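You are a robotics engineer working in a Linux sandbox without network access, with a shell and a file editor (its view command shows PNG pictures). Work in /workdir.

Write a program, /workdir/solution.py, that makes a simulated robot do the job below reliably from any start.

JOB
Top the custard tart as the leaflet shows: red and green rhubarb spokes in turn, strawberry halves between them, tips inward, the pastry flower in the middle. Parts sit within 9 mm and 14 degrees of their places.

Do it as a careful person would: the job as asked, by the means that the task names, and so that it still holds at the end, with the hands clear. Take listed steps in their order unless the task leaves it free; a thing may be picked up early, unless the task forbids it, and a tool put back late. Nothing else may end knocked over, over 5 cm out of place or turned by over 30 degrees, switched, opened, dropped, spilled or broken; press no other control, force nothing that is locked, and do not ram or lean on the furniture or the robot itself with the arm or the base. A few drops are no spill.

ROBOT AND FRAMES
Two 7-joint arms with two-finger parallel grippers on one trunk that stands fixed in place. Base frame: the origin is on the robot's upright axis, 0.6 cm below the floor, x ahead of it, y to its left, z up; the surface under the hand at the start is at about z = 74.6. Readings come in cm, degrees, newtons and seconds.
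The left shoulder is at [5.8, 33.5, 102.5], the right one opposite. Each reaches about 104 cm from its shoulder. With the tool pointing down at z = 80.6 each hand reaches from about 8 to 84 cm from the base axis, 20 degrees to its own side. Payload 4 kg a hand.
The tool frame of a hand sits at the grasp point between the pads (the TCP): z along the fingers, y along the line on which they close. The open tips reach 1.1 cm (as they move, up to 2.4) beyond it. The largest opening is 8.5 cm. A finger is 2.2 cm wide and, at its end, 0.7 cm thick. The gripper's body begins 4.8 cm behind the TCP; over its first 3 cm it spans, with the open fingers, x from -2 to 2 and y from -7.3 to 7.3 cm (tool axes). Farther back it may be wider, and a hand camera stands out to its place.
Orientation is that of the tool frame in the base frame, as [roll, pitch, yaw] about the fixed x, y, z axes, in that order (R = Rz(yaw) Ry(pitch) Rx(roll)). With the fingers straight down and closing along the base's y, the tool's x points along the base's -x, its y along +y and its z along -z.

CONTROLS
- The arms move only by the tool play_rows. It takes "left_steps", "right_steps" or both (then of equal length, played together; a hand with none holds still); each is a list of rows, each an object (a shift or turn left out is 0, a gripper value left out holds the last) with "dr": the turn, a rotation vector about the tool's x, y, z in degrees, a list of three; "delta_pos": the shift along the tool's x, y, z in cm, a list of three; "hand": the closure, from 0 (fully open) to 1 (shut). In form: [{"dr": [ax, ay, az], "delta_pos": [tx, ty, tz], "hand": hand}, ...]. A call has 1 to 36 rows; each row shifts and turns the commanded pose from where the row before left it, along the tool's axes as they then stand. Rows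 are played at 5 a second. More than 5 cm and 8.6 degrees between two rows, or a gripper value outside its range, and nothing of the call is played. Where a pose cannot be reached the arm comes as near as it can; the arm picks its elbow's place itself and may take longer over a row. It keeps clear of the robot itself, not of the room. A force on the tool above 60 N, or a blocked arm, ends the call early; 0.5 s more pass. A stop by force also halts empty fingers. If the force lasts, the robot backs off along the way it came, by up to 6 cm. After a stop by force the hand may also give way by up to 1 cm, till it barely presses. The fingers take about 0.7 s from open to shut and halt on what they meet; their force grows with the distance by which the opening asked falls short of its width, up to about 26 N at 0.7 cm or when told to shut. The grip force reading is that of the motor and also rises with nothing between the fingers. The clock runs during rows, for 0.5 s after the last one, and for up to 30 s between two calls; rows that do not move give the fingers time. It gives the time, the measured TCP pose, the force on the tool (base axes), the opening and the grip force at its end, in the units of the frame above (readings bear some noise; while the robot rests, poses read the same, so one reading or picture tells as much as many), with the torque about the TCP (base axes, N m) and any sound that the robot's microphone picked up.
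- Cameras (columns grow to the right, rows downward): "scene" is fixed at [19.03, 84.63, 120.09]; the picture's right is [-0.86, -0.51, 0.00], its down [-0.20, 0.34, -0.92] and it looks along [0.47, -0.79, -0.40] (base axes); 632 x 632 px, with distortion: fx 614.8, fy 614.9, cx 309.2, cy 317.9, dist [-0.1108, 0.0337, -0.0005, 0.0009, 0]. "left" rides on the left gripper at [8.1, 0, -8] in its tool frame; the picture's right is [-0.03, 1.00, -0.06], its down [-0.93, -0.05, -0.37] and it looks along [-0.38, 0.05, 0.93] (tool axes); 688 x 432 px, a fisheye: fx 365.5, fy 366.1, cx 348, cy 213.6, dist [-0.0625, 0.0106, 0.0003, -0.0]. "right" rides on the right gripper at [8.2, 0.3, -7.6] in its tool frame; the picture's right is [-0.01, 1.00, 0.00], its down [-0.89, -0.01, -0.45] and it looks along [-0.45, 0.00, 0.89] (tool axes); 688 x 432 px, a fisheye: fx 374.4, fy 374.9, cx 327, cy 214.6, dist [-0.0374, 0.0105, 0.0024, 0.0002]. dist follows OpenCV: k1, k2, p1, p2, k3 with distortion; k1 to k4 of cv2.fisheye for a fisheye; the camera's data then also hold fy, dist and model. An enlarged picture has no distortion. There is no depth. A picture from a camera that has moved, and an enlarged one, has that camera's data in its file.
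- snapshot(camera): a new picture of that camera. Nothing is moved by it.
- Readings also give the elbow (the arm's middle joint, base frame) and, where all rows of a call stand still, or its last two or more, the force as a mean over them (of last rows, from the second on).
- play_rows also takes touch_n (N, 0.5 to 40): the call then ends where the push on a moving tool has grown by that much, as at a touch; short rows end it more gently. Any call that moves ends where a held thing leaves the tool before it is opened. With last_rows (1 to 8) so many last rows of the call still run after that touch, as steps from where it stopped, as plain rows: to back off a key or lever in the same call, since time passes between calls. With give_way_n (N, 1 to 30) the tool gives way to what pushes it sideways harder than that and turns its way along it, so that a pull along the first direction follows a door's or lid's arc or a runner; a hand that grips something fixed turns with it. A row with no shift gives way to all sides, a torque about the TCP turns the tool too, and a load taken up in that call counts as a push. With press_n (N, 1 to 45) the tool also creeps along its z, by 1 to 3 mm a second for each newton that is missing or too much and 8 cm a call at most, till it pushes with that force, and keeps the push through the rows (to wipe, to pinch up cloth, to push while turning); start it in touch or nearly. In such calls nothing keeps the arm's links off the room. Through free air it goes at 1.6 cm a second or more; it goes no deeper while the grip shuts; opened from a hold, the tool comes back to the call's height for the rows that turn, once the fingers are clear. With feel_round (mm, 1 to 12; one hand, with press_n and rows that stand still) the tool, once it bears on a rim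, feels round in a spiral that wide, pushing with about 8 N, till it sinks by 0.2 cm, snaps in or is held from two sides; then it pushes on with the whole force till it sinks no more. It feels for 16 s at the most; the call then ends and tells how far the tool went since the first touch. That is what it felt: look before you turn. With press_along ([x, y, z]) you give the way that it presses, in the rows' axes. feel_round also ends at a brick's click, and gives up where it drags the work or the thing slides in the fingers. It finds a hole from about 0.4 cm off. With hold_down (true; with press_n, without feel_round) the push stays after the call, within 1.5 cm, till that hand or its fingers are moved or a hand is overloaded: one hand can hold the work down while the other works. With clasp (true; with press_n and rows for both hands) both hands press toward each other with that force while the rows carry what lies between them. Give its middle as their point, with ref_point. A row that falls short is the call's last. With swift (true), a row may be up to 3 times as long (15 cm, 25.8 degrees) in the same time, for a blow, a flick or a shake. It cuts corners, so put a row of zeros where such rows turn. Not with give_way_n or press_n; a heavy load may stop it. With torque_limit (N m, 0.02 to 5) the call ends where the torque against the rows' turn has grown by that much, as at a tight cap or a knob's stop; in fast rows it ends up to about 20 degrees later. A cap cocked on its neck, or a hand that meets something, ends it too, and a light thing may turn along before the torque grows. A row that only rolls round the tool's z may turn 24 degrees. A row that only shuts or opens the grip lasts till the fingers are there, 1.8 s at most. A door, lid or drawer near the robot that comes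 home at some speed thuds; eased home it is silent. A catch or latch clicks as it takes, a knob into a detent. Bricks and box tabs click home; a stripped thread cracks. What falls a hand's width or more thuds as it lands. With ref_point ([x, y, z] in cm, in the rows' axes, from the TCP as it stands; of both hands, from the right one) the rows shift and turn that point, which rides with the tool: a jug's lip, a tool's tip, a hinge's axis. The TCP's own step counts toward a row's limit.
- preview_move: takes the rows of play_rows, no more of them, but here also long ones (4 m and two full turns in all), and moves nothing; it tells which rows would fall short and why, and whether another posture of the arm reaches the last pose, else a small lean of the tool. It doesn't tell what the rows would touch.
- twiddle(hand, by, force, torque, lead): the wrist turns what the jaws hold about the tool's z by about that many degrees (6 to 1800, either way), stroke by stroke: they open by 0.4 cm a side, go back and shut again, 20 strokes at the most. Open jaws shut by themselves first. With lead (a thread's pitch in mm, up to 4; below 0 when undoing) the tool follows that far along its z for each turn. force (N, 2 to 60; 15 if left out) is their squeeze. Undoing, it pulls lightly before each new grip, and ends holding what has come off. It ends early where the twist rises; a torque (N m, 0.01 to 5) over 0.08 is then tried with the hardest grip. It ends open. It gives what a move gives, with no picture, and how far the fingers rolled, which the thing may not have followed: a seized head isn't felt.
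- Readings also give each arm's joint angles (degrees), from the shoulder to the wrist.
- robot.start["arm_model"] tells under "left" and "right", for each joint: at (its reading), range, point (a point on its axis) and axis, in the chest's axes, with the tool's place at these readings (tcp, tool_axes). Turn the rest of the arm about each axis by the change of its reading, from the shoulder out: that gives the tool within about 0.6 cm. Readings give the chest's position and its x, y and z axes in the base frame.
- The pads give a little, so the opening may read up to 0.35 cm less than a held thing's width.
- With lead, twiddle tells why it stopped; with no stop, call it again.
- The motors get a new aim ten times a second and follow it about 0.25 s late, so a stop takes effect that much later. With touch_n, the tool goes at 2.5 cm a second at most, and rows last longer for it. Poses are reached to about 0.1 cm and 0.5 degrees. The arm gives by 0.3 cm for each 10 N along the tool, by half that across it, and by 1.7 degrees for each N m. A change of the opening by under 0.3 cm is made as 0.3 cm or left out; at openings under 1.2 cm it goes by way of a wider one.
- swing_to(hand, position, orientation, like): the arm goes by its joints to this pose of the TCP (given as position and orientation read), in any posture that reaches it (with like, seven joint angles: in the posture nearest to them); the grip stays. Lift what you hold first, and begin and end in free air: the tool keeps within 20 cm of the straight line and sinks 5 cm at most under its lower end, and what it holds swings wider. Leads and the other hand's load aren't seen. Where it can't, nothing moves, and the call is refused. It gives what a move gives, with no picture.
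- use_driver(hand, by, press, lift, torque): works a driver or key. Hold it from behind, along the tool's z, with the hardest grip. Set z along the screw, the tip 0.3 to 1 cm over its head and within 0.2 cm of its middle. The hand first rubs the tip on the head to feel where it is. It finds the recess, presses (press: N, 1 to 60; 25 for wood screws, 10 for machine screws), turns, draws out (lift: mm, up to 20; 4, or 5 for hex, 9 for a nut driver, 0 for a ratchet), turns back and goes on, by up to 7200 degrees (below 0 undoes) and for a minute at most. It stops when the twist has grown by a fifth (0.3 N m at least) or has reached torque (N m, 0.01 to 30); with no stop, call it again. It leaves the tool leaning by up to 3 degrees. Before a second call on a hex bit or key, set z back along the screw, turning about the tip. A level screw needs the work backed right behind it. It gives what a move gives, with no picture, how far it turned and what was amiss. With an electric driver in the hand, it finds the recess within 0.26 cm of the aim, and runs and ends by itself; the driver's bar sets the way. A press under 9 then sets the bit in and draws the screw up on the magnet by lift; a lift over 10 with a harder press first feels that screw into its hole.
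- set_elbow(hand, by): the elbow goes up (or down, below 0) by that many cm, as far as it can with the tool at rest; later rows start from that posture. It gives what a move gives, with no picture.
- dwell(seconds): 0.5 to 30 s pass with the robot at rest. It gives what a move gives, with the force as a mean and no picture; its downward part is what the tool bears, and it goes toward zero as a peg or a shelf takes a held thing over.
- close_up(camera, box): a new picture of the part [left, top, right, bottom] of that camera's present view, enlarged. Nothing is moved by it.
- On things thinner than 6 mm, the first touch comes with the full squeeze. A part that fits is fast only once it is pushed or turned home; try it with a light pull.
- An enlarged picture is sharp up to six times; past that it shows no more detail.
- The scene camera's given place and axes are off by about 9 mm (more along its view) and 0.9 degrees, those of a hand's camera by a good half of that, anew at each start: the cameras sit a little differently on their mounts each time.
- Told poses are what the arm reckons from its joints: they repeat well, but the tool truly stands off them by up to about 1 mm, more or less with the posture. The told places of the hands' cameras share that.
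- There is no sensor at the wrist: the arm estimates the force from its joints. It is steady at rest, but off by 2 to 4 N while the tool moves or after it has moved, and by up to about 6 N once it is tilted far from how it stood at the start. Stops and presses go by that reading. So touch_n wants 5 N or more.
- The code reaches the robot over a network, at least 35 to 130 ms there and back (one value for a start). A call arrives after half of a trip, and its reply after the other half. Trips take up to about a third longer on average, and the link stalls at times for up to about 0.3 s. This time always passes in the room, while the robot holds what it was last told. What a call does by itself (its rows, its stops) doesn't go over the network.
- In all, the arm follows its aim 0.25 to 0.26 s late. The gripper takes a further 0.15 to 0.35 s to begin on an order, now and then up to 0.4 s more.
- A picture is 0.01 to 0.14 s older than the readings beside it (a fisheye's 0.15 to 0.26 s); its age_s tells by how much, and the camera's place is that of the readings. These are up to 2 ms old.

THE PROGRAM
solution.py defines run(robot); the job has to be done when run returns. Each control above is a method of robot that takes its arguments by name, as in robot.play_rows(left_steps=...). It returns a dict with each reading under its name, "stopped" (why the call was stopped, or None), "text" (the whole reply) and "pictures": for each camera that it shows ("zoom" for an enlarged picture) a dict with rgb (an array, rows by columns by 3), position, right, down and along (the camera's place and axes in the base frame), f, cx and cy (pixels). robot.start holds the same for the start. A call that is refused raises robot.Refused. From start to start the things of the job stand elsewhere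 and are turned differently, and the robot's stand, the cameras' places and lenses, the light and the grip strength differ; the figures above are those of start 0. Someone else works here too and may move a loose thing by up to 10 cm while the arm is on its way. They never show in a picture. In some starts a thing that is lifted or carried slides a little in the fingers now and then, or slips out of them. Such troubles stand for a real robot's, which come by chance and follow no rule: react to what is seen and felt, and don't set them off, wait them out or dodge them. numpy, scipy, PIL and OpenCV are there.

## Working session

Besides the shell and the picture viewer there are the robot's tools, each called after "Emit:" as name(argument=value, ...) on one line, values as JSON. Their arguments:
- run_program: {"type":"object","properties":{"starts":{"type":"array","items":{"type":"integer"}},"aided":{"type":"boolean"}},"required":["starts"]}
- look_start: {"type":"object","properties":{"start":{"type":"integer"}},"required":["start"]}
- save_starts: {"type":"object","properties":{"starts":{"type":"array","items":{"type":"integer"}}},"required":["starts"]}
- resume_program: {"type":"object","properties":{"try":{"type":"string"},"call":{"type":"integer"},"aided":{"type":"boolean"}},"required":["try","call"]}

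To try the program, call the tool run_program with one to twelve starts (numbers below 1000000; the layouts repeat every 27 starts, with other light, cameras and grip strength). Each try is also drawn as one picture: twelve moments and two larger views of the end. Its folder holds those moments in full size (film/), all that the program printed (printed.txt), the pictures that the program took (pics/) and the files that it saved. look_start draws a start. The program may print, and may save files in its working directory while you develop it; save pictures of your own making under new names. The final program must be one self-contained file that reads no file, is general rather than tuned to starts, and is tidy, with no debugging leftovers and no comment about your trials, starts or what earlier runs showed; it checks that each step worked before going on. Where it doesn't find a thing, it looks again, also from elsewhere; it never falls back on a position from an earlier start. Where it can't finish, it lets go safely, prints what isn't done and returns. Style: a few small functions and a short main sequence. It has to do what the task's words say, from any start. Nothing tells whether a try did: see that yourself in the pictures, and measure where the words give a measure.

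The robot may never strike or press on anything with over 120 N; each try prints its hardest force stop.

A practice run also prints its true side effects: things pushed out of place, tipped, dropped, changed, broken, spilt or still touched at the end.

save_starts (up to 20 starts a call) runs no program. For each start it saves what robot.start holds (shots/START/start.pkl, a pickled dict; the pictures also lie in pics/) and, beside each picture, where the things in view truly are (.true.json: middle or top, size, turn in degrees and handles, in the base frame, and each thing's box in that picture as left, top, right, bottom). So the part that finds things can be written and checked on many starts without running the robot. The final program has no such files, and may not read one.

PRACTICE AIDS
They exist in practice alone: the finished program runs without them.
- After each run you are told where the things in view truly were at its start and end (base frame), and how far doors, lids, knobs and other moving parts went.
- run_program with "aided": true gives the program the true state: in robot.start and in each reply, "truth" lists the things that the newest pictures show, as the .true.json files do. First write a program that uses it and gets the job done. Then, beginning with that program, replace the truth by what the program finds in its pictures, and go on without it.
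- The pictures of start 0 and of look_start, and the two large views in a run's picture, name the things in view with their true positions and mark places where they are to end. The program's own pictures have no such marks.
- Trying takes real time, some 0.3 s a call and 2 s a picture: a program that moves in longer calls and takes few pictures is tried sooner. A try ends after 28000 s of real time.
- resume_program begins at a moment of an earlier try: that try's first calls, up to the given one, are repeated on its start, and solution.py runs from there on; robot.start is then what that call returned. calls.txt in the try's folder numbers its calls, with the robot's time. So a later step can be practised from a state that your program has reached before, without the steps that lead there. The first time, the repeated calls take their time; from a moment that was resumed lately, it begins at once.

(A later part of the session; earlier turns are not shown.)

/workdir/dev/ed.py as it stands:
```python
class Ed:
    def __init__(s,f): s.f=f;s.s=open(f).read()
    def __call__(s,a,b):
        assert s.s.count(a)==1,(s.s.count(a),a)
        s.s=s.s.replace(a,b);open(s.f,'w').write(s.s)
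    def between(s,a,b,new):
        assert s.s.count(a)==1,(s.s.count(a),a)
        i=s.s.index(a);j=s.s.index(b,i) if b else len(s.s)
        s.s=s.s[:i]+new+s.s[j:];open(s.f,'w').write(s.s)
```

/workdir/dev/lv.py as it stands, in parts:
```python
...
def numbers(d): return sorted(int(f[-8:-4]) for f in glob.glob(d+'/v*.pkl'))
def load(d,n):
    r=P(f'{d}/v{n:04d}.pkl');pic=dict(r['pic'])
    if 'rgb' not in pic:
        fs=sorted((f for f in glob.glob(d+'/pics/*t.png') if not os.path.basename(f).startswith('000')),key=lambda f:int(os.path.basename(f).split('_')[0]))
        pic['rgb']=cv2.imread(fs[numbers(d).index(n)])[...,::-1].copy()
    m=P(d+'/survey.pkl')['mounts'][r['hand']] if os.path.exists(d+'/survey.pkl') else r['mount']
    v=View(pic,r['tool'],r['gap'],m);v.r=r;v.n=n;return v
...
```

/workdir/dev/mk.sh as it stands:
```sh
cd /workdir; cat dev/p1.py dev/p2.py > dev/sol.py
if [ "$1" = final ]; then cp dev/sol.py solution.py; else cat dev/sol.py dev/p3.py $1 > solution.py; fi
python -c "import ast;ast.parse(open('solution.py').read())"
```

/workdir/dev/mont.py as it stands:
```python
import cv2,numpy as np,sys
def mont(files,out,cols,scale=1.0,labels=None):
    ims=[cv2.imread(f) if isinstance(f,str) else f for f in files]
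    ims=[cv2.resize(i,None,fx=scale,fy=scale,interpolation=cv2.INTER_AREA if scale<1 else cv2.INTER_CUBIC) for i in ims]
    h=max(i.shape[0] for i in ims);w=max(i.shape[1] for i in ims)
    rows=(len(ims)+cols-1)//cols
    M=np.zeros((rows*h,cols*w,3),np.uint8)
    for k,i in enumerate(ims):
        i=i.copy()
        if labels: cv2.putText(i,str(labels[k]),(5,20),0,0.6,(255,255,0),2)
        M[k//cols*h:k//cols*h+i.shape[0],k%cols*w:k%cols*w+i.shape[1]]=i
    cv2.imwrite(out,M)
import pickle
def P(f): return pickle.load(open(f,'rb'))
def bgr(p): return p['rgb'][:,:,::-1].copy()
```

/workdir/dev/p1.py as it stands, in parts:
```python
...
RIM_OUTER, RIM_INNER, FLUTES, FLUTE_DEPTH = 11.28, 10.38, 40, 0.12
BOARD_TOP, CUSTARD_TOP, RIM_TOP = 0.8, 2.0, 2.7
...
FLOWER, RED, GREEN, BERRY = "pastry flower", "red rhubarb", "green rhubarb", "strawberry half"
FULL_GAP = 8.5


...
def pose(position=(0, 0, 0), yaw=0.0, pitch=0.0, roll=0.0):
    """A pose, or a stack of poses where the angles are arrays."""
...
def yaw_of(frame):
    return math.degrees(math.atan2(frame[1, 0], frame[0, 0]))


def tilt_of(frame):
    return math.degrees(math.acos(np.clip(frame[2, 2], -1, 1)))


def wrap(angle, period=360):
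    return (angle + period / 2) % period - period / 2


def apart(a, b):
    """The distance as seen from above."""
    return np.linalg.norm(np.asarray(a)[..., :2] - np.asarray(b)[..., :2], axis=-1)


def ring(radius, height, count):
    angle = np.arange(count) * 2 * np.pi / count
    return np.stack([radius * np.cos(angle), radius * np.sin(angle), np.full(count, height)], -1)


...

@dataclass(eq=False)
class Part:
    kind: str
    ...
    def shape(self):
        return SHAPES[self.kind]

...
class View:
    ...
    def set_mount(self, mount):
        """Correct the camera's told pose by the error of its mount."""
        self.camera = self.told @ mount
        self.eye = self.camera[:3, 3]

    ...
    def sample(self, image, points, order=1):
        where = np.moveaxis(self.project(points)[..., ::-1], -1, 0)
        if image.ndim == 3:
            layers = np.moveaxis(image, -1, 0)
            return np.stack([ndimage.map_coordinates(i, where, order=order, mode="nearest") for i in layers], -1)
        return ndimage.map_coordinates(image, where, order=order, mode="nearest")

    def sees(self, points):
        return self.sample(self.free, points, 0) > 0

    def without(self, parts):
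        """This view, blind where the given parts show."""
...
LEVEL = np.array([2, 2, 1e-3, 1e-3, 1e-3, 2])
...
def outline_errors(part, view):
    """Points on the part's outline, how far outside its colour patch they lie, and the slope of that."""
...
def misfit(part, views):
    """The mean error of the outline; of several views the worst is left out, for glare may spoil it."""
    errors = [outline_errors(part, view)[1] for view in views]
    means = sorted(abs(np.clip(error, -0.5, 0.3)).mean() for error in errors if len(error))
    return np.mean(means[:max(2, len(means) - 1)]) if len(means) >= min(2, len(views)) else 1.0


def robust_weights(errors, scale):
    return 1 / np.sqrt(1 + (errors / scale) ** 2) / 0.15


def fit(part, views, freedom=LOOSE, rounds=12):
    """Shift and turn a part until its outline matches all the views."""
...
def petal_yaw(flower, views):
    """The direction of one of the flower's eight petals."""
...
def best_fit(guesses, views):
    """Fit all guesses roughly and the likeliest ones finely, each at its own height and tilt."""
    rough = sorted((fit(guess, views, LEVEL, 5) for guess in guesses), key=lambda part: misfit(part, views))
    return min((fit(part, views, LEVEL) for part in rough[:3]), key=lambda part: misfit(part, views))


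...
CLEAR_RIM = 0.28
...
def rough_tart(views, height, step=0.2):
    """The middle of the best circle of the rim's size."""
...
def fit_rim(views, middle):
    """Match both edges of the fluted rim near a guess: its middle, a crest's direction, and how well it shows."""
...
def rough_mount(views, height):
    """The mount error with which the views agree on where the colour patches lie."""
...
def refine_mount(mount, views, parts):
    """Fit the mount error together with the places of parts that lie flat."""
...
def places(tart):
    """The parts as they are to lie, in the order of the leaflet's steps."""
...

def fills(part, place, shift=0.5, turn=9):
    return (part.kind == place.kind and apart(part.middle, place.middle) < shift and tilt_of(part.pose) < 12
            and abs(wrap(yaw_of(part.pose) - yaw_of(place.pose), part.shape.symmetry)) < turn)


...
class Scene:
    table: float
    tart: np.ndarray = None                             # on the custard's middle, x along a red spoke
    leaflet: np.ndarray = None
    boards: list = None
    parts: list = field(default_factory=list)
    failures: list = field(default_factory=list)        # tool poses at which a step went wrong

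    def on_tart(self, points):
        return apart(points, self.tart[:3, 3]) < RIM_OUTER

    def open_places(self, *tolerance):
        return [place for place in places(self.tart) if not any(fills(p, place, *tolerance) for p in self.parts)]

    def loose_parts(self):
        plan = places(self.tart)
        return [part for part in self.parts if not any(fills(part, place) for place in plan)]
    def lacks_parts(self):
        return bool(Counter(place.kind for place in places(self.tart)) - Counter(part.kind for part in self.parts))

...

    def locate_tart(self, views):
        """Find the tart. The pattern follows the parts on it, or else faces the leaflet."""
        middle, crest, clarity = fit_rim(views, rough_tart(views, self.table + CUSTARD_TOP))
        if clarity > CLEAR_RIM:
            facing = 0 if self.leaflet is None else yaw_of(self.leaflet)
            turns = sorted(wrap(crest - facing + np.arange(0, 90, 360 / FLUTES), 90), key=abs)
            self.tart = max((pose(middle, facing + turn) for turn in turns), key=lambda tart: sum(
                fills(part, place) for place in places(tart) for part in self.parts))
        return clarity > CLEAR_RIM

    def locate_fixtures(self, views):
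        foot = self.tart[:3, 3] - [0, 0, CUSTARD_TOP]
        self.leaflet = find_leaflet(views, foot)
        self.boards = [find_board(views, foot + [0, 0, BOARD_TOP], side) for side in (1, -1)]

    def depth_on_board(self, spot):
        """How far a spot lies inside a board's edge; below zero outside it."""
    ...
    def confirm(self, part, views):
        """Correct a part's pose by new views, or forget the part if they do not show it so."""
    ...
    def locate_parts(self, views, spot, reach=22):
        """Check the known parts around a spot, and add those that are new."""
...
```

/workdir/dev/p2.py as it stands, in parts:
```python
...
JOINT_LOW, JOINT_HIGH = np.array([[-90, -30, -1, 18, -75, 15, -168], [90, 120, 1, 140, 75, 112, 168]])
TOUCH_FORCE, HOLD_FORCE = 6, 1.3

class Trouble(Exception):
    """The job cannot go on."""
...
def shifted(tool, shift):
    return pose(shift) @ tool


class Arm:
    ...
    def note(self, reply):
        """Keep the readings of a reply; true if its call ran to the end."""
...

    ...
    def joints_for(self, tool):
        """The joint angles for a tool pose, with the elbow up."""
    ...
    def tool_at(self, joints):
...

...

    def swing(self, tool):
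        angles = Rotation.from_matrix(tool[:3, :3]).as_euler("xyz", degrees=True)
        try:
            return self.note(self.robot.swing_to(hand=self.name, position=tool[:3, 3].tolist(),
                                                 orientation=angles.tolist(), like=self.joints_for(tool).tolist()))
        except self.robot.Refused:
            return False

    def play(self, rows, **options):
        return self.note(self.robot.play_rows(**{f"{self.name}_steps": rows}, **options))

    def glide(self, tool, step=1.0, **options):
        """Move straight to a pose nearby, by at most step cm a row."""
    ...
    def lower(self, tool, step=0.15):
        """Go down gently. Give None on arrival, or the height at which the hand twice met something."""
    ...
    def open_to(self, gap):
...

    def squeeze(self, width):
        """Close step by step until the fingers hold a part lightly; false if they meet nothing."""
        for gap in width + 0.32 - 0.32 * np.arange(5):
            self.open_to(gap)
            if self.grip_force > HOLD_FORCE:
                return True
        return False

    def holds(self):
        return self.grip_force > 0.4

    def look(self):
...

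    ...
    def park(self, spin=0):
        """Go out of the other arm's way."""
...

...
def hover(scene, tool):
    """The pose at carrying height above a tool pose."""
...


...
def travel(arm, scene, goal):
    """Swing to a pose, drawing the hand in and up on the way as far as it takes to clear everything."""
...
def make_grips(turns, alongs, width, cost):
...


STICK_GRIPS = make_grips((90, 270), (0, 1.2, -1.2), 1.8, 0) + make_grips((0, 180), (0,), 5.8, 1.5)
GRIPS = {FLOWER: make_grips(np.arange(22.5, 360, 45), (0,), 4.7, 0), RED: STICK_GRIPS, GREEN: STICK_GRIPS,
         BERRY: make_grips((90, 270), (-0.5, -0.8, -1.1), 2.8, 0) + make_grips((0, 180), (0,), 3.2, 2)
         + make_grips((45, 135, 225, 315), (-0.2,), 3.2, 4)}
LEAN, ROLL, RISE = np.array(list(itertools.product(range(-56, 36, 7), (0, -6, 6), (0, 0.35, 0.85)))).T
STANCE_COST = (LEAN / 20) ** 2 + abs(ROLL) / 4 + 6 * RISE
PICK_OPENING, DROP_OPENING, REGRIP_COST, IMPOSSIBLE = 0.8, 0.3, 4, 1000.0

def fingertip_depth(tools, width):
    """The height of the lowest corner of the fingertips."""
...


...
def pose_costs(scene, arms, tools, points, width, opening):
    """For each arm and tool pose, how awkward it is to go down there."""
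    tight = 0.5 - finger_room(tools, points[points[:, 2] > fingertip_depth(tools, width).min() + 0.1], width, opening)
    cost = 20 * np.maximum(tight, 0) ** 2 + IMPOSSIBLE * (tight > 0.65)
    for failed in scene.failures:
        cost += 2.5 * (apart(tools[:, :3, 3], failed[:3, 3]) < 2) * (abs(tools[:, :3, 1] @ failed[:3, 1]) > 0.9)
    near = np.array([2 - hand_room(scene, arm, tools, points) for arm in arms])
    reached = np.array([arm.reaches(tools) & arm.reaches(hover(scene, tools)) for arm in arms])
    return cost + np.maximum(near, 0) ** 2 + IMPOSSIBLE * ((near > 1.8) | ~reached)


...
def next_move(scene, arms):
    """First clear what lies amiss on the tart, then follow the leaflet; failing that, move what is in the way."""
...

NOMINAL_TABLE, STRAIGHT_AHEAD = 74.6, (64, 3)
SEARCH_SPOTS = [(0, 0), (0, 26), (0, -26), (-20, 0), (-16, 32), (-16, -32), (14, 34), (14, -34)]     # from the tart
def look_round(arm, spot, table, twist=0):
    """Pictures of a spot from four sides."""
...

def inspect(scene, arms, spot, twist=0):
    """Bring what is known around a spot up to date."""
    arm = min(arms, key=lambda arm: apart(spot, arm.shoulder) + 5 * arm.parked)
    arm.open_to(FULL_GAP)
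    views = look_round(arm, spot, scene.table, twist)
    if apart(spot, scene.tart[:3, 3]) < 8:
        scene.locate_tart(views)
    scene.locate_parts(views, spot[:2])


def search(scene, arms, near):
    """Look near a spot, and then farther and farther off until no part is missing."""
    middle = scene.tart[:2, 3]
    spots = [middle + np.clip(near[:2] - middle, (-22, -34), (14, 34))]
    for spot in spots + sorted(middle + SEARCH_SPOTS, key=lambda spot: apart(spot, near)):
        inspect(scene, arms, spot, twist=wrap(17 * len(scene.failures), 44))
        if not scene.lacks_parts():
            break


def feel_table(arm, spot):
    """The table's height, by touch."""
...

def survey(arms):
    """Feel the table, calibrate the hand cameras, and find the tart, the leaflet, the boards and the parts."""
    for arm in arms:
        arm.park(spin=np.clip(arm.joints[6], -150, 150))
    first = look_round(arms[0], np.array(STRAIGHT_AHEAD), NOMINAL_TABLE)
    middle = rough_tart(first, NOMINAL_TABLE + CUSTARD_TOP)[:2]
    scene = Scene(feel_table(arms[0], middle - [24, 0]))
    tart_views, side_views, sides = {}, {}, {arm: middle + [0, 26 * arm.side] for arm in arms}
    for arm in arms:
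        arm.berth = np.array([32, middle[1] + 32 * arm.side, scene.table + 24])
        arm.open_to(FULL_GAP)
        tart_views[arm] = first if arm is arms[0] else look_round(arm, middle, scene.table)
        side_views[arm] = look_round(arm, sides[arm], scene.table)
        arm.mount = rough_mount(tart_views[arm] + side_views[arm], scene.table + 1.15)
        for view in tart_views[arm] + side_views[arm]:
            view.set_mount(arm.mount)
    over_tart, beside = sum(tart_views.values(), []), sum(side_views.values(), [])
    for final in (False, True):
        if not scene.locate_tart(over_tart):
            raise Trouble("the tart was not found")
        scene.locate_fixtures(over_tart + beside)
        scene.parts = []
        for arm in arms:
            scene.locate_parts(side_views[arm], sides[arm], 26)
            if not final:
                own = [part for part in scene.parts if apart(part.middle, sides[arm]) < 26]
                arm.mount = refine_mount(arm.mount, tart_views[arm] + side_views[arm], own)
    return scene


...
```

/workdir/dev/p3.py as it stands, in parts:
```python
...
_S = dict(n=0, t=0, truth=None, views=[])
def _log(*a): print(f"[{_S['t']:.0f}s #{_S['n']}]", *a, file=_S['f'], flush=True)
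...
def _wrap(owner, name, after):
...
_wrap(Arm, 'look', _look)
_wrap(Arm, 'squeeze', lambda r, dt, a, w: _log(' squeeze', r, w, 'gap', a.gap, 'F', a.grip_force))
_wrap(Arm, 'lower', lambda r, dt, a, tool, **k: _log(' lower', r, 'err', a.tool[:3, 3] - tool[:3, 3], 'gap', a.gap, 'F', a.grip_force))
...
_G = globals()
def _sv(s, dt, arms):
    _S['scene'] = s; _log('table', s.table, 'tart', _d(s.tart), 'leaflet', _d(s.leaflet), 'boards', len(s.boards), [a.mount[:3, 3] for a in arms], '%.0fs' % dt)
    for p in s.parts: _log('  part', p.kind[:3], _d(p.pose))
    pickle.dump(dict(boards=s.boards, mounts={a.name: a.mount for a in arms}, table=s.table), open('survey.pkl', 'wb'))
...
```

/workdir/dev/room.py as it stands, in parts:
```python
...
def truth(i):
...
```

View /workdir/dev/m1.png

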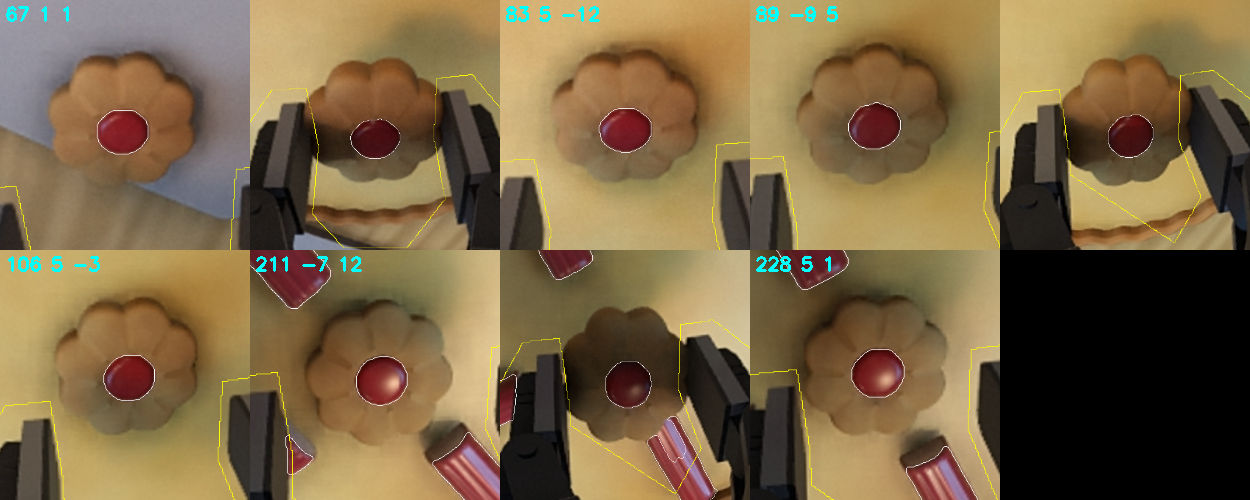

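```bash
cd /workdir; export OMP_NUM_THREADS=1; cat > dev/t10.py <<'E'
import sys;sys.path.insert(0,'dev')
from lv import *
from multiprocessing import Pool
def job(d):
    N=numbers(d);out=[]
    sc=P(f'{d}/v{N[16]:04d}.pkl')['scene'];f0=[Part(k,q) for k,q in sc['parts'] if k==FLOWER][0]
    for n in N[12:17]+N[18:70]:
        if n>N[16] and d.endswith('t0') and '008' in d and n<109: continue
        v=load(d,n);f=f0 if n<=N[16] else Part(FLOWER,sc['tart'])
        if v.sees(f.body).mean()<.95 or np.linalg.norm(v.eye-f.middle)>40: continue
        g=fit(f,[v],LEVEL)
        if misfit(g,[v])>.08 or apart(g.middle,f.middle)>1: continue
        v.edges=None;v.greyness=None;v.r=None;v.picture.pop('rgb')
        out.append((d[-2:],n,n<=N[16],g,yaw_of(f.pose),v))
    return out
if __name__=='__main__':
    pickle.dump(sum(Pool(2).map(job,sorted(glob.glob('runs/008*'))),[]),open('/tmp/fl.pkl','wb'))
E
python dev/t10.py; cat > dev/t11.py <<'E'
import sys;sys.path.insert(0,'dev')
from lv import *
D=P('/tmp/fl.pkl');print(len(D))
def crease(flower,views,radii=(1.4,1.6,1.8,2.0),z=0.9,N=144,s=(1,4),harm=False):
    rings=np.array([ring(r,z,N) for r in radii])+flower.pose[:3,3];tot=0
    for v in views:
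        b=v.sample(v.log,rings).mean((0,2))
        dark=ndimage.gaussian_filter1d(b,s[1],mode='wrap')-ndimage.gaussian_filter1d(b,s[0],mode='wrap')
        tot=tot+(dark*v.sees(rings[-1])).reshape(8,-1).sum(0)
    if harm: return np.degrees(np.angle(tot@np.exp(2j*np.pi*np.arange(N//8)/(N//8))))/8
    return tot.argmax()*360/N
def ev(name,f):
    o=[]
    for board in (1,0):
        for near in (1,0):
            e=np.array([abs(wrap(f(g,[v])-y,45)) for d,n,b,g,y,v in D if b==board and (np.linalg.norm(v.eye-g.middle)<22)==near])
            o.append(f"n{len(e)} med {np.median(e):.1f} p90 {np.percentile(e,90):.0f} max {e.max():.0f}")
    print(name,' | '.join(o))
ev('old',petal_yaw)
for radii in ((1.2,1.4,1.6,1.8),(1.4,1.6,1.8,2.0),(1.7,1.85,2.0),(1.8,1.95,2.1)):
  for z in (.7,.9):
    for s,h in (((.7,3),0),((.7,30),1)):
        ev(f'{radii} {z} {s} {h}',lambda g,V:crease(g,V,radii,z,144,s,h))
E
python dev/t11.py
```

```text
98
old n6 med 0.5 p90 1 max 1 | n22 med 0.1 p90 1 max 1 | n24 med 1.0 p90 8 max 19 | n46 med 1.6 p90 14 max 22
(1.2, 1.4, 1.6, 1.8) 0.7 (0.7, 3) 0 n6 med 19.4 p90 21 max 22 | n22 med 21.7 p90 22 max 22 | n24 med 19.7 p90 22 max 22 | n46 med 18.8 p90 22 max 22
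(1.2, 1.4, 1.6, 1.8) 0.7 (0.7, 30) 1 n6 med 15.6 p90 20 max 21 | n22 med 19.8 p90 22 max 22 | n24 med 20.4 p90 22 max 22 | n46 med 18.3 p90 21 max 22
(1.2, 1.4, 1.6, 1.8) 0.9 (0.7, 3) 0 n6 med 21.1 p90 22 max 22 | n22 med 21.7 p90 22 max 22 | n24 med 21.2 p90 22 max 22 | n46 med 20.7 p90 22 max 22
(1.2, 1.4, 1.6, 1.8) 0.9 (0.7, 30) 1 n6 med 20.2 p90 22 max 22 | n22 med 21.3 p90 22 max 22 | n24 med 21.3 p90 22 max 22 | n46 med 20.8 p90 22 max 22
(1.4, 1.6, 1.8, 2.0) 0.7 (0.7, 3) 0 n6 med 20.5 p90 22 max 22 | n22 med 21.7 p90 22 max 22 | n24 med 20.9 p90 22 max 22 | n46 med 21.3 p90 22 max 22
(1.4, 1.6, 1.8, 2.0) 0.7 (0.7, 30) 1 n6 med 18.7 p90 21 max 21 | n22 med 21.1 p90 22 max 22 | n24 med 20.9 p90 22 max 22 | n46 med 20.6 p90 22 max 22
(1.4, 1.6, 1.8, 2.0) 0.9 (0.7, 3) 0 n6 med 21.9 p90 22 max 22 | n22 med 21.4 p90 22 max 22 | n24 med 22.0 p90 22 max 22 | n46 med 20.9 p90 22 max 22
(1.4, 1.6, 1.8, 2.0) 0.9 (0.7, 30) 1 n6 med 21.4 p90 22 max 22 | n22 med 20.6 p90 22 max 22 | n24 med 21.8 p90 22 max 22 | n46 med 21.2 p90 22 max 22
(1.7, 1.85, 2.0) 0.7 (0.7, 3) 0 n6 med 21.9 p90 22 max 22 | n22 med 21.8 p90 22 max 22 | n24 med 21.2 p90 22 max 22 | n46 med 21.4 p90 22 max 22
(1.7, 1.85, 2.0) 0.7 (0.7, 30) 1 n6 med 20.2 p90 22 max 22 | n22 med 21.4 p90 22 max 22 | n24 med 21.0 p90 22 max 22 | n46 med 21.4 p90 22 max 22
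(1.7, 1.85, 2.0) 0.9 (0.7, 3) 0 n6 med 19.9 p90 22 max 22 | n22 med 19.6 p90 22 max 22 | n24 med 21.6 p90 22 max 22 | n46 med 20.7 p90 22 max 22
(1.7, 1.85, 2.0) 0.9 (0.7, 30) 1 n6 med 20.1 p90 22 max 22 | n22 med 13.1 p90 22 max 22 | n24 med 21.7 p90 22 max 22 | n46 med 21.1 p90 22 max 22
(1.8, 1.95, 2.1) 0.7 (0.7, 3) 0 n6 med 21.9 p90 22 max 22 | n22 med 21.9 p90 22 max 22 | n24 med 22.0 p90 22 max 22 | n46 med 22.0 p90 22 max 22
(1.8, 1.95, 2.1) 0.7 (0.7, 30) 1 n6 med 21.7 p90 22 max 22 | n22 med 21.9 p90 22 max 22 | n24 med 22.0 p90 22 max 22 | n46 med 21.7 p90 22 max 22
(1.8, 1.95, 2.1) 0.9 (0.7, 3) 0 n6 med 19.9 p90 21 max 21 | n22 med 12.2 p90 22 max 22 | n24 med 21.4 p90 22 max 22 | n46 med 20.4 p90 22 max 22
(1.8, 1.95, 2.1) 0.9 (0.7, 30) 1 n6 med 17.7 p90 21 max 21 | n22 med 4.8 p90 22 max 22 | n24 med 21.7 p90 22 max 22 | n46 med 21.2 p90 22 max 22
```

```bash
cd /workdir; export OMP_NUM_THREADS=1; python - <<'E'
s=open('dev/t11.py').read()
s=s[:s.index("for radii in")]+'''
for radii in ((1.1,1.25,1.4,1.55),(1.2,1.4,1.6,1.8),(1.3,1.5,1.7)):
  for z in (.8,.9,1.0):
    for s,h in (((.7,3),0),((.7,30),1)):
        ev(f'{radii[0]} {z} {h}',lambda g,V:22.5+crease(g,V,radii,z,144,s,h))
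'''
open('dev/t11.py','w').write(s)
E
python dev/t11.py | sed 's/n[0-9]* med//g'
```

```text
98
old  0.5 p90 1 max 1 |  0.1 p90 1 max 1 |  1.0 p90 8 max 19 |  1.6 p90 14 max 22
1.1 0.8 0  2.0 p90 3 max 3 |  1.4 p90 4 max 11 |  2.1 p90 5 max 5 |  3.7 p90 14 max 22
1.1 0.8 1  4.9 p90 8 max 10 |  4.6 p90 8 max 10 |  1.9 p90 6 max 12 |  4.1 p90 12 max 22
1.1 0.9 0  0.9 p90 2 max 2 |  0.7 p90 2 max 3 |  1.3 p90 2 max 7 |  1.2 p90 6 max 10
1.1 0.9 1  0.8 p90 2 max 3 |  1.9 p90 5 max 8 |  1.1 p90 3 max 10 |  2.4 p90 8 max 12
1.1 1.0 0  1.4 p90 2 max 2 |  1.1 p90 3 max 4 |  0.5 p90 1 max 7 |  2.2 p90 10 max 15
1.1 1.0 1  2.4 p90 4 max 6 |  1.7 p90 5 max 12 |  1.1 p90 5 max 8 |  2.1 p90 11 max 21
1.2 0.8 0  0.9 p90 2 max 2 |  0.8 p90 3 max 3 |  1.6 p90 4 max 5 |  1.8 p90 7 max 10
1.2 0.8 1  5.0 p90 7 max 8 |  2.2 p90 5 max 7 |  1.8 p90 6 max 7 |  3.0 p90 6 max 11
1.2 0.9 0  1.4 p90 2 max 3 |  0.8 p90 3 max 10 |  1.3 p90 2 max 7 |  1.8 p90 7 max 10
1.2 0.9 1  2.3 p90 4 max 5 |  1.2 p90 5 max 6 |  1.2 p90 3 max 8 |  1.7 p90 7 max 10
1.2 1.0 0  1.6 p90 2 max 2 |  2.0 p90 7 max 22 |  0.7 p90 3 max 7 |  3.0 p90 12 max 18
1.2 1.0 1  1.0 p90 3 max 4 |  2.0 p90 12 max 22 |  1.0 p90 2 max 8 |  2.4 p90 17 max 22
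1.3 0.8 0  2.0 p90 3 max 4 |  0.8 p90 3 max 3 |  1.4 p90 5 max 5 |  2.0 p90 7 max 10
1.3 0.8 1  4.4 p90 6 max 7 |  2.1 p90 4 max 6 |  1.8 p90 5 max 7 |  2.8 p90 6 max 12
1.3 0.9 0  0.9 p90 2 max 2 |  0.8 p90 2 max 3 |  1.3 p90 2 max 7 |  1.6 p90 6 max 10
1.3 0.9 1  1.9 p90 4 max 4 |  1.3 p90 4 max 5 |  1.4 p90 3 max 8 |  1.9 p90 5 max 10
1.3 1.0 0  0.9 p90 2 max 2 |  1.8 p90 5 max 12 |  1.2 p90 2 max 7 |  3.3 p90 10 max 13
1.3 1.0 1  0.9 p90 2 max 3 |  1.3 p90 7 max 20 |  1.0 p90 2 max 8 |  2.7 p90 14 max 22
```

```bash
cd /workdir; export OMP_NUM_THREADS=1; python - <<'E'
import sys;sys.path.insert(0,'dev')
from ed import Ed
e=Ed('dev/p1.py')
e.between("def petal_yaw(","def best_fit(",'''def petal_yaw(flower, views):
    """The direction of one of the flower's eight petals, by the dark creases between them."""
    rings, creases = np.array([ring(r, 0.9, 360) for r in (1.3, 1.5, 1.7)]) + flower.pose[:3, 3], 0
    for view in views:
        brightness = view.sample(view.log, rings).mean((0, 2))
        broad, fine = (ndimage.gaussian_filter1d(brightness, width, mode="wrap") for width in (7.5, 1.8))
        creases += ((broad - fine) * view.sees(rings[-1])).reshape(8, 45).sum(0)
    return creases.argmax() + 22.5


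''')
e.between("def misfit(","def robust_weights(",'''def misfit(part, views):
    """The mean error of the outline. Its geometric mean over the views forgives one that glare has spoilt."""
    errors = [outline_errors(part, view)[1] for view in views]
    means = [abs(np.clip(error, -0.5, 0.3)).mean() for error in errors if len(error)]
    return np.prod(means) ** (1 / len(means)) if len(means) >= min(2, len(views)) else 1.0


''')
E
sh dev/mk.sh; cat > dev/t12.py <<'E'
import sys;sys.path.insert(0,'dev')
from lv import *
from multiprocessing import Pool
from room import truth
def job(d):
    N=numbers(d);out=[];rim=[]
    for n in N[16:78]:
        r=P(f'{d}/v{n:04d}.pkl');m=r['move']
        if r['gap']>m['width']-.05 or r['gap']<m['width']-.5 or apart(r['tool'][:3,3],m['drop'][:3,3])>1: continue
        v=load(d,n);p=Part(m['kind'],v.tool@np.linalg.inv(m['pick'])@m['part'])
        W=[v.without([Part(k,q) for k,q in r['scene']['parts']])]
        g=fit(p,W,LEVEL);s=(g.middle-p.middle)@v.tool[:3,:3]
        out.append(f"{n}{m['kind'][0]}:{s[0]:.1f},{s[1]:.1f},{wrap(yaw_of(g.pose)-yaw_of(p.pose)):.0f}/{100*misfit(g,W):.0f}")
        c=r['scene']['tart'][:3,3]
        if apart(m['drop'][:3,3],c)<11:
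            mid,cr,q=fit_rim([v],c);q2=fit_rim([v],c+[3,2,0])[2];rim.append(f"{apart(mid,c):.1f}/{100*q:.0f}/{100*q2:.0f}")
    return d[-7:]+' '+' '.join(out)+'\n   rim '+' '.join(rim)
if __name__=='__main__':
    for r in Pool(2).imap(job,sorted(glob.glob('runs/008*'))): print(r)
    print([[round(t['yaw']) for t in truth(i) if 'tart' in t['name']] for i in range(27)])
E
python dev/t12.py; grep REFUSED runs/008_start22/log.txt | head -1 | cut -c330-
```

```text
_start0 102p:-0.1,0.0,1/2 124r:0.0,0.2,3/5 144r:-0.0,0.2,3/5 164r:-0.0,0.1,2/5 184r:0.0,0.0,0/100 204r:-0.0,-0.1,-2/7 224g:0.1,0.0,1/5 244g:0.0,0.1,2/5 264g:0.0,0.1,0/7 284g:0.0,0.3,-2/4 304g:0.1,-0.0,-1/7 344s:0.1,-0.0,-4/5 366s:0.0,0.0,0/100 389s:0.1,-0.1,6/2 447s:-0.1,0.0,-2/100
   rim 0.0/50/8 0.0/61/27 0.1/40/6 0.1/71/13 0.1/61/8 0.1/69/8 0.0/36/6 0.1/57/5 0.1/66/7 0.1/50/4 0.1/79/14 0.0/65/5 0.0/50/1
start13 76p:-0.0,0.0,1/3 98r:-0.1,0.0,-0/100 118r:-0.0,-0.0,-2/8 138r:-0.0,0.1,1/7 158r:0.0,0.1,-0/1 178g:0.1,0.0,1/4 198g:0.1,0.1,1/4 218g:0.1,-0.1,-2/5 252g:0.1,-0.1,-2/4 272s:0.0,0.0,0/100 294s:0.1,0.0,-2/4 316s:0.0,0.0,0/100 336s:0.0,0.1,3/3 430s:0.1,0.0,1/5
   rim 0.1/48/5 0.0/50/4 0.1/44/7 0.1/54/8 0.2/43/3 0.0/48/5 0.1/61/5 0.1/59/4 0.1/39/10 0.1/51/9 0.0/42/1 0.0/41/-4 0.0/32/11 0.1/22/3
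_start2 76p:-0.0,0.0,4/2 98r:0.1,-0.1,-3/6 118r:-0.1,-0.3,-6/10 138r:0.1,-0.1,-2/7 158r:0.1,0.0,0/6 180r:0.2,0.2,-0/2 200r:0.0,-0.3,-5/9 220g:-0.0,-0.2,-5/8 240g:0.0,-0.1,-2/5 260g:-0.1,-0.0,-0/6 280g:0.2,-0.2,-0/3 300g:0.0,0.0,-1/6 322s:0.0,0.0,0/100 342s:0.1,-0.0,0/5 362s:0.2,0.0,2/3 393s:0.4,-0.7,-37/25
   rim 0.0/45/21 0.1/53/8 0.1/52/18 0.1/63/7 0.1/63/10 0.1/65/15 0.1/70/12 0.4/52/7 0.1/61/8 0.1/55/6 0.3/50/6 0.3/35/6 0.4/27/6
start22 75p:0.1,0.0,1/4 97r:-0.0,0.3,6/12 117r:0.0,0.1,1/6 137r:-0.3,0.3,7/15 157r:-0.0,0.1,1/8 177r:0.1,0.2,1/7 197r:0.0,-0.1,-2/9 303g:0.1,0.1,0/4 323g:0.0,0.1,1/5 343g:0.1,0.1,1/4 363g:-0.1,0.1,2/4 385s:0.0,0.0,0/100
   rim 0.0/51/9 0.1/42/12 0.1/80/23 0.1/56/8 0.1/63/3 0.0/47/4 0.1/71/11 0.0/72/8 0.0/51/7 0.1/64/8
start26 76p:0.1,-0.0,-0/3 98r:-0.0,0.2,4/5 146r:0.2,0.1,1/5 166r:0.0,-0.0,-1/5 187r:-0.1,-0.0,1/3 207r:0.0,0.0,1/5 227g:-0.0,0.0,1/5 247g:0.0,0.2,3/5 267g:0.0,0.1,2/4 287g:0.0,0.2,2/8 309s:0.0,0.0,0/100 359s:-0.0,0.0,-8/2 409s:0.1,0.1,-3/2
   rim 0.1/51/16 0.0/66/24 0.0/76/21 0.1/68/3 0.1/54/6 0.1/58/4 0.1/45/9 0.0/71/11 0.1/61/2 0.1/51/6 0.1/49/4 0.1/63/2
_start4 76p:-0.0,-0.0,-6/3 119r:0.1,0.2,3/9 139r:0.0,0.2,3/9 159r:0.1,0.2,4/9 179r:0.1,0.2,2/10 228p:0.0,0.0,0/100 241r:0.1,0.3,4/8 261g:0.1,0.2,3/6 281g:0.1,0.2,3/8 301g:-0.0,0.2,3/8 323g:0.1,-0.2,0/1 345g:0.0,0.2,3/9 369s:-0.0,-0.1,0/2 431s:0.0,0.0,4/4 451s:0.0,0.0,0/100
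   rim 0.1/54/11 0.0/70/16 0.0/47/8 0.1/60/5 0.1/51/9 0.1/64/17 0.0/63/13 0.0/55/11 0.0/45/8 0.1/59/7 0.1/86/11 0.3/43/6 0.1/63/7
[[-106], [-86], [-92], [-102], [-76], [-71], [-95], [-179], [-102], [-82], [-77], [-87], [-62], [-65], [-93], [-65], [-96], [-104], [-88], [-88], [-73], [-95], [-84], [-70], [-88], [-104], [-90]]
 moved
```

View /workdir/start0/pics/000_scene.png

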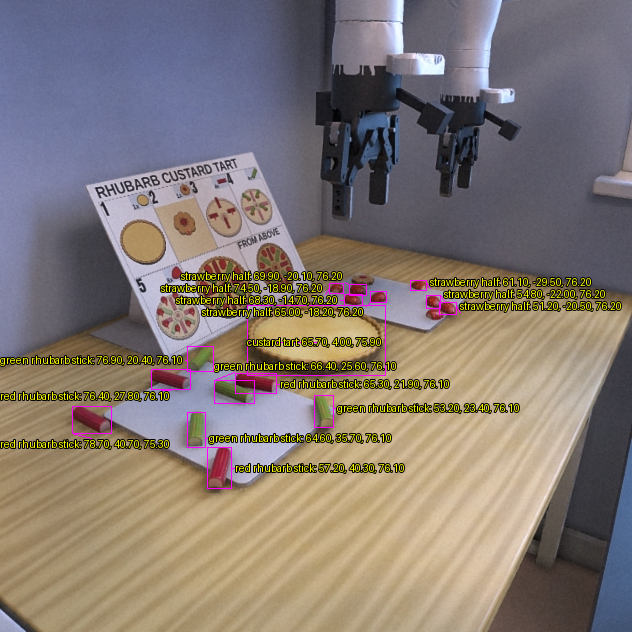

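```bash
cd /workdir; python - <<'E'
import sys;sys.path.insert(0,'dev')
from room import truth
import json,glob
for i in (0,7):
    for t in truth(i)[:2]: print(t)
print({t['name'] for t in truth(0)})
j=json.load(open(glob.glob('shots/0/pics/*scene*.true.json')[0]));print(type(j), j.keys() if isinstance(j,dict) else '')
E
```

```text
{'name': 'custard tart', 'centre': [65.7, 4.0, 75.9], 'size': [22.8, 22.8, 2.7], 'yaw': -106.0, 'tilt': 0, 'foot_top_z': [74.6, 77.3], 'box': [247, 305, 385, 375]}
{'name': 'red rhubarb stick', 'centre': [57.2, 40.3, 76.1], 'size': [5.8, 1.8, 1.4], 'yaw': 119.0, 'tilt': 0, 'foot_top_z': [75.4, 76.8], 'box': [207, 447, 231, 488]}
{'name': 'custard tart', 'centre': [69.3, -5.6, 76.0], 'size': [22.8, 22.8, 2.7], 'yaw': -179.0, 'tilt': 0, 'foot_top_z': [74.6, 77.3], 'box': [280, 339, 386, 388]}
{'name': 'red rhubarb stick', 'centre': [63.8, 16.0, 76.1], 'size': [5.8, 1.8, 1.4], 'yaw': -42.0, 'tilt': 0, 'foot_top_z': [75.4, 76.8], 'box': [306, 397, 327, 416]}
{'red rhubarb stick', 'custard tart', 'strawberry half', 'green rhubarb stick'}
<class 'dict'> dict_keys(['time_s', 'things'])
```

```bash
cd /workdir; export OMP_NUM_THREADS=1; cp dev/p2.py dev/p2_old.py; python - <<'E'
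import sys;sys.path.insert(0,'dev')
from ed import Ed
e=Ed('dev/p1.py')
e.between("def fills(","@dataclass\nclass Scene",'''def fills(part, place):
    return (part.kind == place.kind and apart(part.middle, place.middle) < SHIFT_ALLOWED and tilt_of(part.pose) < 12
            and abs(wrap(yaw_of(part.pose) - yaw_of(place.pose), part.shape.symmetry)) < TURN_ALLOWED)


''')
e("FULL_GAP = 8.5\n","SHIFT_ALLOWED, TURN_ALLOWED = 0.55, 10               # the job's tolerances, less what the cameras may err\nFULL_GAP = 8.5\n")
e('''    def open_places(self, *tolerance):
        return [place for place in places(self.tart) if not any(fills(p, place, *tolerance) for p in self.parts)]''',
'''    def open_places(self):
        return [place for place in places(self.tart) if not any(fills(part, place) for part in self.parts)]''')
e.between("    def locate_tart(","    def locate_fixtures(",'''    def locate_tart(self, views):
        middle, crest, clarity = fit_rim(views, rough_tart(views, self.table + CUSTARD_TOP))
        if clarity > CLEAR_RIM:
            self.tart = pose(middle, crest)
        return clarity > CLEAR_RIM

    def align_pattern(self):
        """Turn the pattern by whole flutes to follow the parts on the tart, or else to face the leaflet."""
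        def merit(tart):
            filled = sum(fills(part, place) for place in places(tart) for part in laid)
            return filled, -abs(wrap(yaw_of(tart) - yaw_of(self.leaflet)))

        laid = [part for part in self.parts if self.on_tart(part.middle) and part.kind != FLOWER]
        self.tart = max(self.tart @ pose(yaw=np.arange(FLUTES) * 360 / FLUTES), key=merit)

''')
e=Ed('dev/p2.py')
e("TOUCH_FORCE, HOLD_FORCE = 6, 1.3","TOUCH_FORCE, HOLD_FORCE, SQUEEZE_STEP = 6, 1.3, 0.08")
e.between("    def swing(self, tool):","    def play(",'''    def is_at(self, tool):
        return np.allclose(self.tool[:3, 3], tool[:3, 3], atol=1) and np.allclose(self.tool[:3, :3], tool[:3, :3], atol=0.06)

    def swing(self, tool, splits=2):
        """Go to a pose by the joints; where the robot finds no way, in halves, and at last straight."""
        joints, angles = self.joints_for(tool), Rotation.from_matrix(tool[:3, :3]).as_euler("xyz", degrees=True)
        try:
            self.note(self.robot.swing_to(hand=self.name, position=tool[:3, 3].tolist(),
                                          orientation=angles.tolist(), like=joints.tolist()))
        except self.robot.Refused:
            if not splits:
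                self.glide(tool, 3)
            elif self.swing(self.tool_at((self.joints_for(self.tool) + joints) / 2), splits - 1):
                self.swing(tool, splits - 1)
        return self.is_at(tool)

''')
e.between("    def squeeze(","    def holds(",'''    def squeeze(self, width):
        """Close in fine steps until the fingers hold a part lightly; false if they meet nothing."""
        for gap in width - SQUEEZE_STEP * np.arange(11):
            self.open_to(gap + 0.45)                    # the jaws make no small moves, so each step takes a run-up
            self.open_to(gap)
            if self.grip_force > HOLD_FORCE:
                return True
        return False

''')
e('''(0,), 4.7, 0)''','''(0,), 4.6, 0)''')
e('''make_grips((0, 180), (0,), 3.2, 2)
         + make_grips((45, 135, 225, 315), (-0.2,), 3.2, 4)}''','''make_grips((0, 180), (0,), 3.2, 4)}''')
e("PICK_OPENING, DROP_OPENING, REGRIP_COST, IMPOSSIBLE = 0.8, 0.3, 4, 1000.0","PICK_OPENING, REGRIP_COST, IMPOSSIBLE = 0.8, 4, 1000.0")
e("cost += 2.5 * (apart(tools[:, :3, 3], failed[:3, 3]) < 2) * (abs(tools[:, :3, 1] @ failed[:3, 1]) > 0.9)","cost += 2 * (apart(tools[:, :3, 3], failed[:3, 3]) < 3) * (tools[:, :3, 1] @ failed[:3, 1] > 0.9)")
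e('NOMINAL_TABLE, STRAIGHT_AHEAD = 74.6, (64, 3)','NOMINAL_TABLE, FIRST_LOOKS = 74.6, [(64, 3), (62, 18), (62, -12)]')
e('''    scene.locate_parts(views, spot[:2])
''','''    scene.locate_parts(views, spot[:2])
    scene.align_pattern()
''')
e.between("def survey(arms):",None,'''def survey(arms, ahead):
    """Feel the table, calibrate the hand cameras and find the things; None if the tart does not show."""
    first = look_round(arms[0], np.array(ahead), NOMINAL_TABLE)
    middle = rough_tart(first, NOMINAL_TABLE + CUSTARD_TOP)[:2]
    scene = Scene(feel_table(arms[0], middle - [24, 0]))
    tart_views, side_views, sides = {}, {}, {arm: middle + [0, 26 * arm.side] for arm in arms}
    for arm in arms:
        arm.berth = np.array([32, middle[1] + 32 * arm.side, scene.table + 24])
        arm.open_to(FULL_GAP)
        tart_views[arm] = first if arm is arms[0] else look_round(arm, middle, scene.table)
        side_views[arm] = look_round(arm, sides[arm], scene.table)
        arm.mount = rough_mount(tart_views[arm] + side_views[arm], scene.table + 1.15)
        for view in tart_views[arm] + side_views[arm]:
            view.set_mount(arm.mount)
    over_tart, beside = sum(tart_views.values(), []), sum(side_views.values(), [])
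    for _ in range(2):                                  # the second time with the refined mounts
        if not scene.locate_tart(over_tart):
            return None
        scene.locate_fixtures(over_tart + beside)
        scene.parts = []
        for arm in arms:
            scene.locate_parts(side_views[arm], sides[arm], 26)
            own = [part for part in scene.parts if apart(part.middle, sides[arm]) < 26]
            arm.mount = refine_mount(arm.mount, tart_views[arm] + side_views[arm], own)
            scene.locate_parts(side_views[arm], sides[arm], 26)
    scene.align_pattern()
    return scene


def find_things(arms):
    for arm in arms:
        arm.park(spin=np.clip(arm.joints[6], -150, 150))
    for ahead in FIRST_LOOKS:
        if scene := survey(arms, ahead):
            if scene.lacks_parts():
                search(scene, arms, scene.tart[:3, 3])
            return scene
    raise Trouble("the tart was not found")


# ---------------------------------------------------------------- moving a part

MOST_MOVES = 45


def let_go(arm, scene):
    """Open just enough to free what is held, and rise clear of it."""
    arm.open_to(arm.gap + 0.55)
    arm.glide(shifted(arm.tool, [0, 0, 1.5]), 0.4)
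    arm.glide(hover(scene, arm.tool), 1.5)


def set_down(arm, scene, tool):
    arm.glide(shifted(tool, [0, 0, 1.8]))
    arm.lower(shifted(tool, [0, 0, 0.1]))
    let_go(arm, scene)


def tart_stayed(arm, scene):
    """Whether the tart still stands where it stood. If one picture leaves doubt, look round and come back."""
    def shows(views):
        middle, _, clarity = fit_rim([view.without(scene.parts) for view in views], scene.tart[:3, 3])
        return clarity > CLEAR_RIM and apart(middle, scene.tart[:3, 3]) < 0.45

    back = arm.tool
    return shows([arm.look()]) or shows(look_round(arm, scene.tart[:3, 3], scene.table)) and travel(arm, scene, back)


def pick_up(scene, move):
    """Look at the part once more, then grip it lightly and lift it."""
    arm, part, expected = move.arm, move.part, move.part.pose
    if not travel(arm, scene, hover(scene, move.pick)):
        return False
    arm.open_to(move.width + PICK_OPENING)
    found_again = sum(apart(failed[:3, 3], move.pick[:3, 3]) < 2 for failed in scene.failures) > 1
    if not (scene.confirm(part, [arm.look()]) or found_again):
        return False
    tool = part.pose @ np.linalg.inv(expected) @ move.pick
    arm.glide(shifted(tool, [0, 0, 2]))
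    arm.lower(tool)
    scene.parts = [other for other in scene.parts if other is not part]
    if arm.tool[2, 3] < tool[2, 3] + 0.6 and arm.squeeze(move.width):
        arm.glide(hover(scene, arm.tool))
        if arm.holds():
            return True
    let_go(arm, scene)
    return False


def put_down(scene, arms, move):
    """Carry the part to its place, set it down gently and look how it lies; or else take it back."""
    arm, result = move.arm, move.result
    ready = travel(arm, scene, hover(scene, move.drop)) and (not scene.on_tart(result.middle) or tart_stayed(arm, scene))
    if not arm.holds():
        return False
    if ready:
        set_down(arm, scene, move.drop)
        scene.parts.append(result)
        return scene.confirm(result, [arm.look()])
    if not travel(arm, scene, hover(scene, move.pick)):
        raise Trouble(f"the {arm.name} arm met something on its way")
    set_down(arm, scene, move.pick)
    inspect(scene, arms, scene.tart[:3, 3])
    return False


def top_tart(scene, arms):
    """Move part after part, until a look from all sides shows every place filled."""
    fruitless = 0
    for _ in range(MOST_MOVES):
        if not scene.open_places():
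            inspect(scene, arms, scene.tart[:3, 3])
            if not scene.open_places():
                return
        move = next_move(scene, arms)
        fruitless = 0 if move else fruitless + 1
        if fruitless > 2:
            raise Trouble(f"no {scene.open_places()[0].kind} was found that could be laid")
        if not move:
            search(scene, arms, scene.tart[:3, 3])
        elif not (pick_up(scene, move) and put_down(scene, arms, move)):
            scene.failures.append(move.pick)
            search(scene, arms, move.arm.tool[:3, 3])
    raise Trouble("too many moves went wrong")


def give_up(scene, arms, reason):
    """Lay down what is held, and say what is left to do."""
    for arm in arms:
        if scene and arm.holds():
            arm.lower(shifted(arm.tool, [0, 0, scene.table + 0.2 - fingertip_depth(arm.tool, arm.gap)]))
            let_go(arm, scene)
    missing = Counter(place.kind for place in (scene.open_places() if scene else places(np.eye(4))))
    print(f"Not done, because {reason}. Not in place:", ", ".join(f"{count} x {kind}" for kind, count in missing.items()))


def run(robot):
    arms = left, right = Arm(robot, "left"), Arm(robot, "right")
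    left.partner, right.partner = right, left
    scene = None
    try:
        scene = find_things(arms)
        top_tart(scene, arms)
        print("The tart is topped.")
    except (Trouble, robot.Refused) as reason:
        give_up(scene, arms, reason)
    for arm in arms:
        arm.park()
''')
e('''def inspect(scene, arms, spot, twist=0):
    """Bring what is known around a spot up to date."""''','''def inspect(scene, arms, spot):
    """Bring what is known around a spot up to date, looking from other sides each time."""''')
e("    views = look_round(arm, spot, scene.table, twist)\n","    scene.inspections += 1\n    views = look_round(arm, spot, scene.table, wrap(17 * scene.inspections, 44))\n")
e("        inspect(scene, arms, spot, twist=wrap(17 * len(scene.failures), 44))","        inspect(scene, arms, spot)")
e=Ed('dev/p1.py')
e("# tool poses at which a step went wrong\n","# tool poses at which a step went wrong\n    inspections: int = 0\n")
e=Ed('dev/p3.py')
e("def _sv(s, dt, arms):\n","def _sv(s, dt, *a):\n    if s is None: return _log('NO TART')\n    arms = a[0]\n")
e("_wrap(Arm, 'squeeze', lambda r, dt, a, w: _log(' squeeze', r, w, 'gap', a.gap, 'F', a.grip_force))",
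"_S['g'] = []\n_wrap(Arm, 'open_to', lambda r, dt, a, g: _S['g'].append(f'{g:.2f}>{a.gap:.2f}/{a.grip_force:.1f}'))\n_wrap(Arm, 'squeeze', lambda r, dt, a, w: _log(' squeeze', r, w, 'gap', a.gap, 'F', a.grip_force, *_S['g'][-5::2]))")
E
sh dev/mk.sh; python dev/t8.py 006 008 | sed 's/^\([0-9]*\) \[[^]]*\][-0-9]* \[[^]]*\][-0-9]* \[[^]]*\][-0-9]*/\1/' | cut -c1-260
```

```text
1 8+ | 9+sp
10 8+ [rr T12/9 y-1 e0.1 d-2.0 61/119/84] | 9+sp
13 8+ | 9+sp
2 8+ [rr T10/8 y0 e0.1 d-2.2 58/103/92, gg T28/24 y2 e0.1 d-1.6 115/162/120] | 9+s!p
22 8+ [rr T14/10 y-0 e0.2 d-0.9 51/155/127, rr T35/13 y0 e0.1 d-1.3 63/116/82] | 9+sp
23 8+ [gg T9/7 y0 e0.1 d-2.1 59/100/91] | 9+sp [ss T34/28 y2 e0.1 d-0.5 20/148/157]
24 8+ | 9+s!p
26 8+ [rr T35/9 y1 e0.1 d-1.5 73/146/88] | 9+sp [ss T24/19 y-8 e0.2 d-0.9 38/127/115]
3 8+ [rr T13/11 y0 e0.1 d-1.4 59/150/100] | 9+sp [ss T20/15 y1 e0.1 d-1.0 23/152/134]
4 8+ [rr T12/11 y0 e0.1 d-1.2 46/106/105, gg T97/97 y0 e0.1 d-4.5 101/136/56] | 9+sp
7 8+ | 9+sp
9 8+ | 9+sp
0 8+ [rr T0/10 y0 e0.1 d-1.5 43/54/81] | 9+sp | 9+sp | 11+s
13 8+ | 9+sp | 12+p
2 8+ [rr T10/8 y0 e0.1 d-2.3 50/99/82, rr T0/9 y-1 e0.1 d-1.7 50/64/95, gg T28/18 y2 e0.1 d-1.4 87/134/98] | 9+s!p
22 8+ [rr T35/19 y-0 e0.2 d-1.3 58/104/77, rr T14/12 y-0 e0.1 d-1.0 45/139/98] | 9+sp | 10+p | 7+s | 5+s | 9+s | 4+ | 10+p [ss T0/6 y3 e0.2 d2.3 25/52/117]
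26 8+ [rr T35/22 y0 e0.1 d-1.5 65/125/79] | 9+sp [ss T24/19 y-5 e0.2 d-0.9 34/132/109] | 8+p [rr T35/15 y1 e0.1 d-1.5 61/112/75]
4 8+ [rr T12/11 y-0 e0.1 d-1.1 43/129/94, gg T97/97 y0 e0.2 d-4.5 69/99/48] | 9+sp | 8+p [gg T97/97 y-0 e0.1 d-4.5 86/101/49]
```

```bash
cd /workdir; export OMP_NUM_THREADS=1; python - <<'E'
import sys;sys.path.insert(0,'dev')
from ed import Ed
e=Ed('dev/p1.py')
e.between("    def locate_tart(","    def locate_fixtures(",'''    def locate_tart(self, views):
        middle, crest, clarity = fit_rim(views, rough_tart(views, self.table + CUSTARD_TOP))
        if clarity > CLEAR_RIM:
            facing = 0 if self.tart is None else yaw_of(self.tart)
            self.tart = pose(middle, facing + wrap(crest - facing, 360 / FLUTES))
        return clarity > CLEAR_RIM

    def align_pattern(self):
        """Turn the pattern by whole flutes, if that suits the parts on the tart better."""
        laid = [part for part in self.parts if self.on_tart(part.middle)]
        turns = sorted(wrap(np.arange(FLUTES) * 360 / FLUTES), key=abs)[:FLUTES // 4 + 1]
        self.tart = max(self.tart @ pose(yaw=turns),
                        key=lambda tart: sum(fills(part, place) for place in places(tart) for part in laid))

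''')
e("0.05, 0.13, 0.19","0.05, 0.14, 0.19")
E
sh dev/mk.sh; python -m pyflakes dev/sol.py 2>&1 | head
```

```text
python3.13: No module named pyflakes
```

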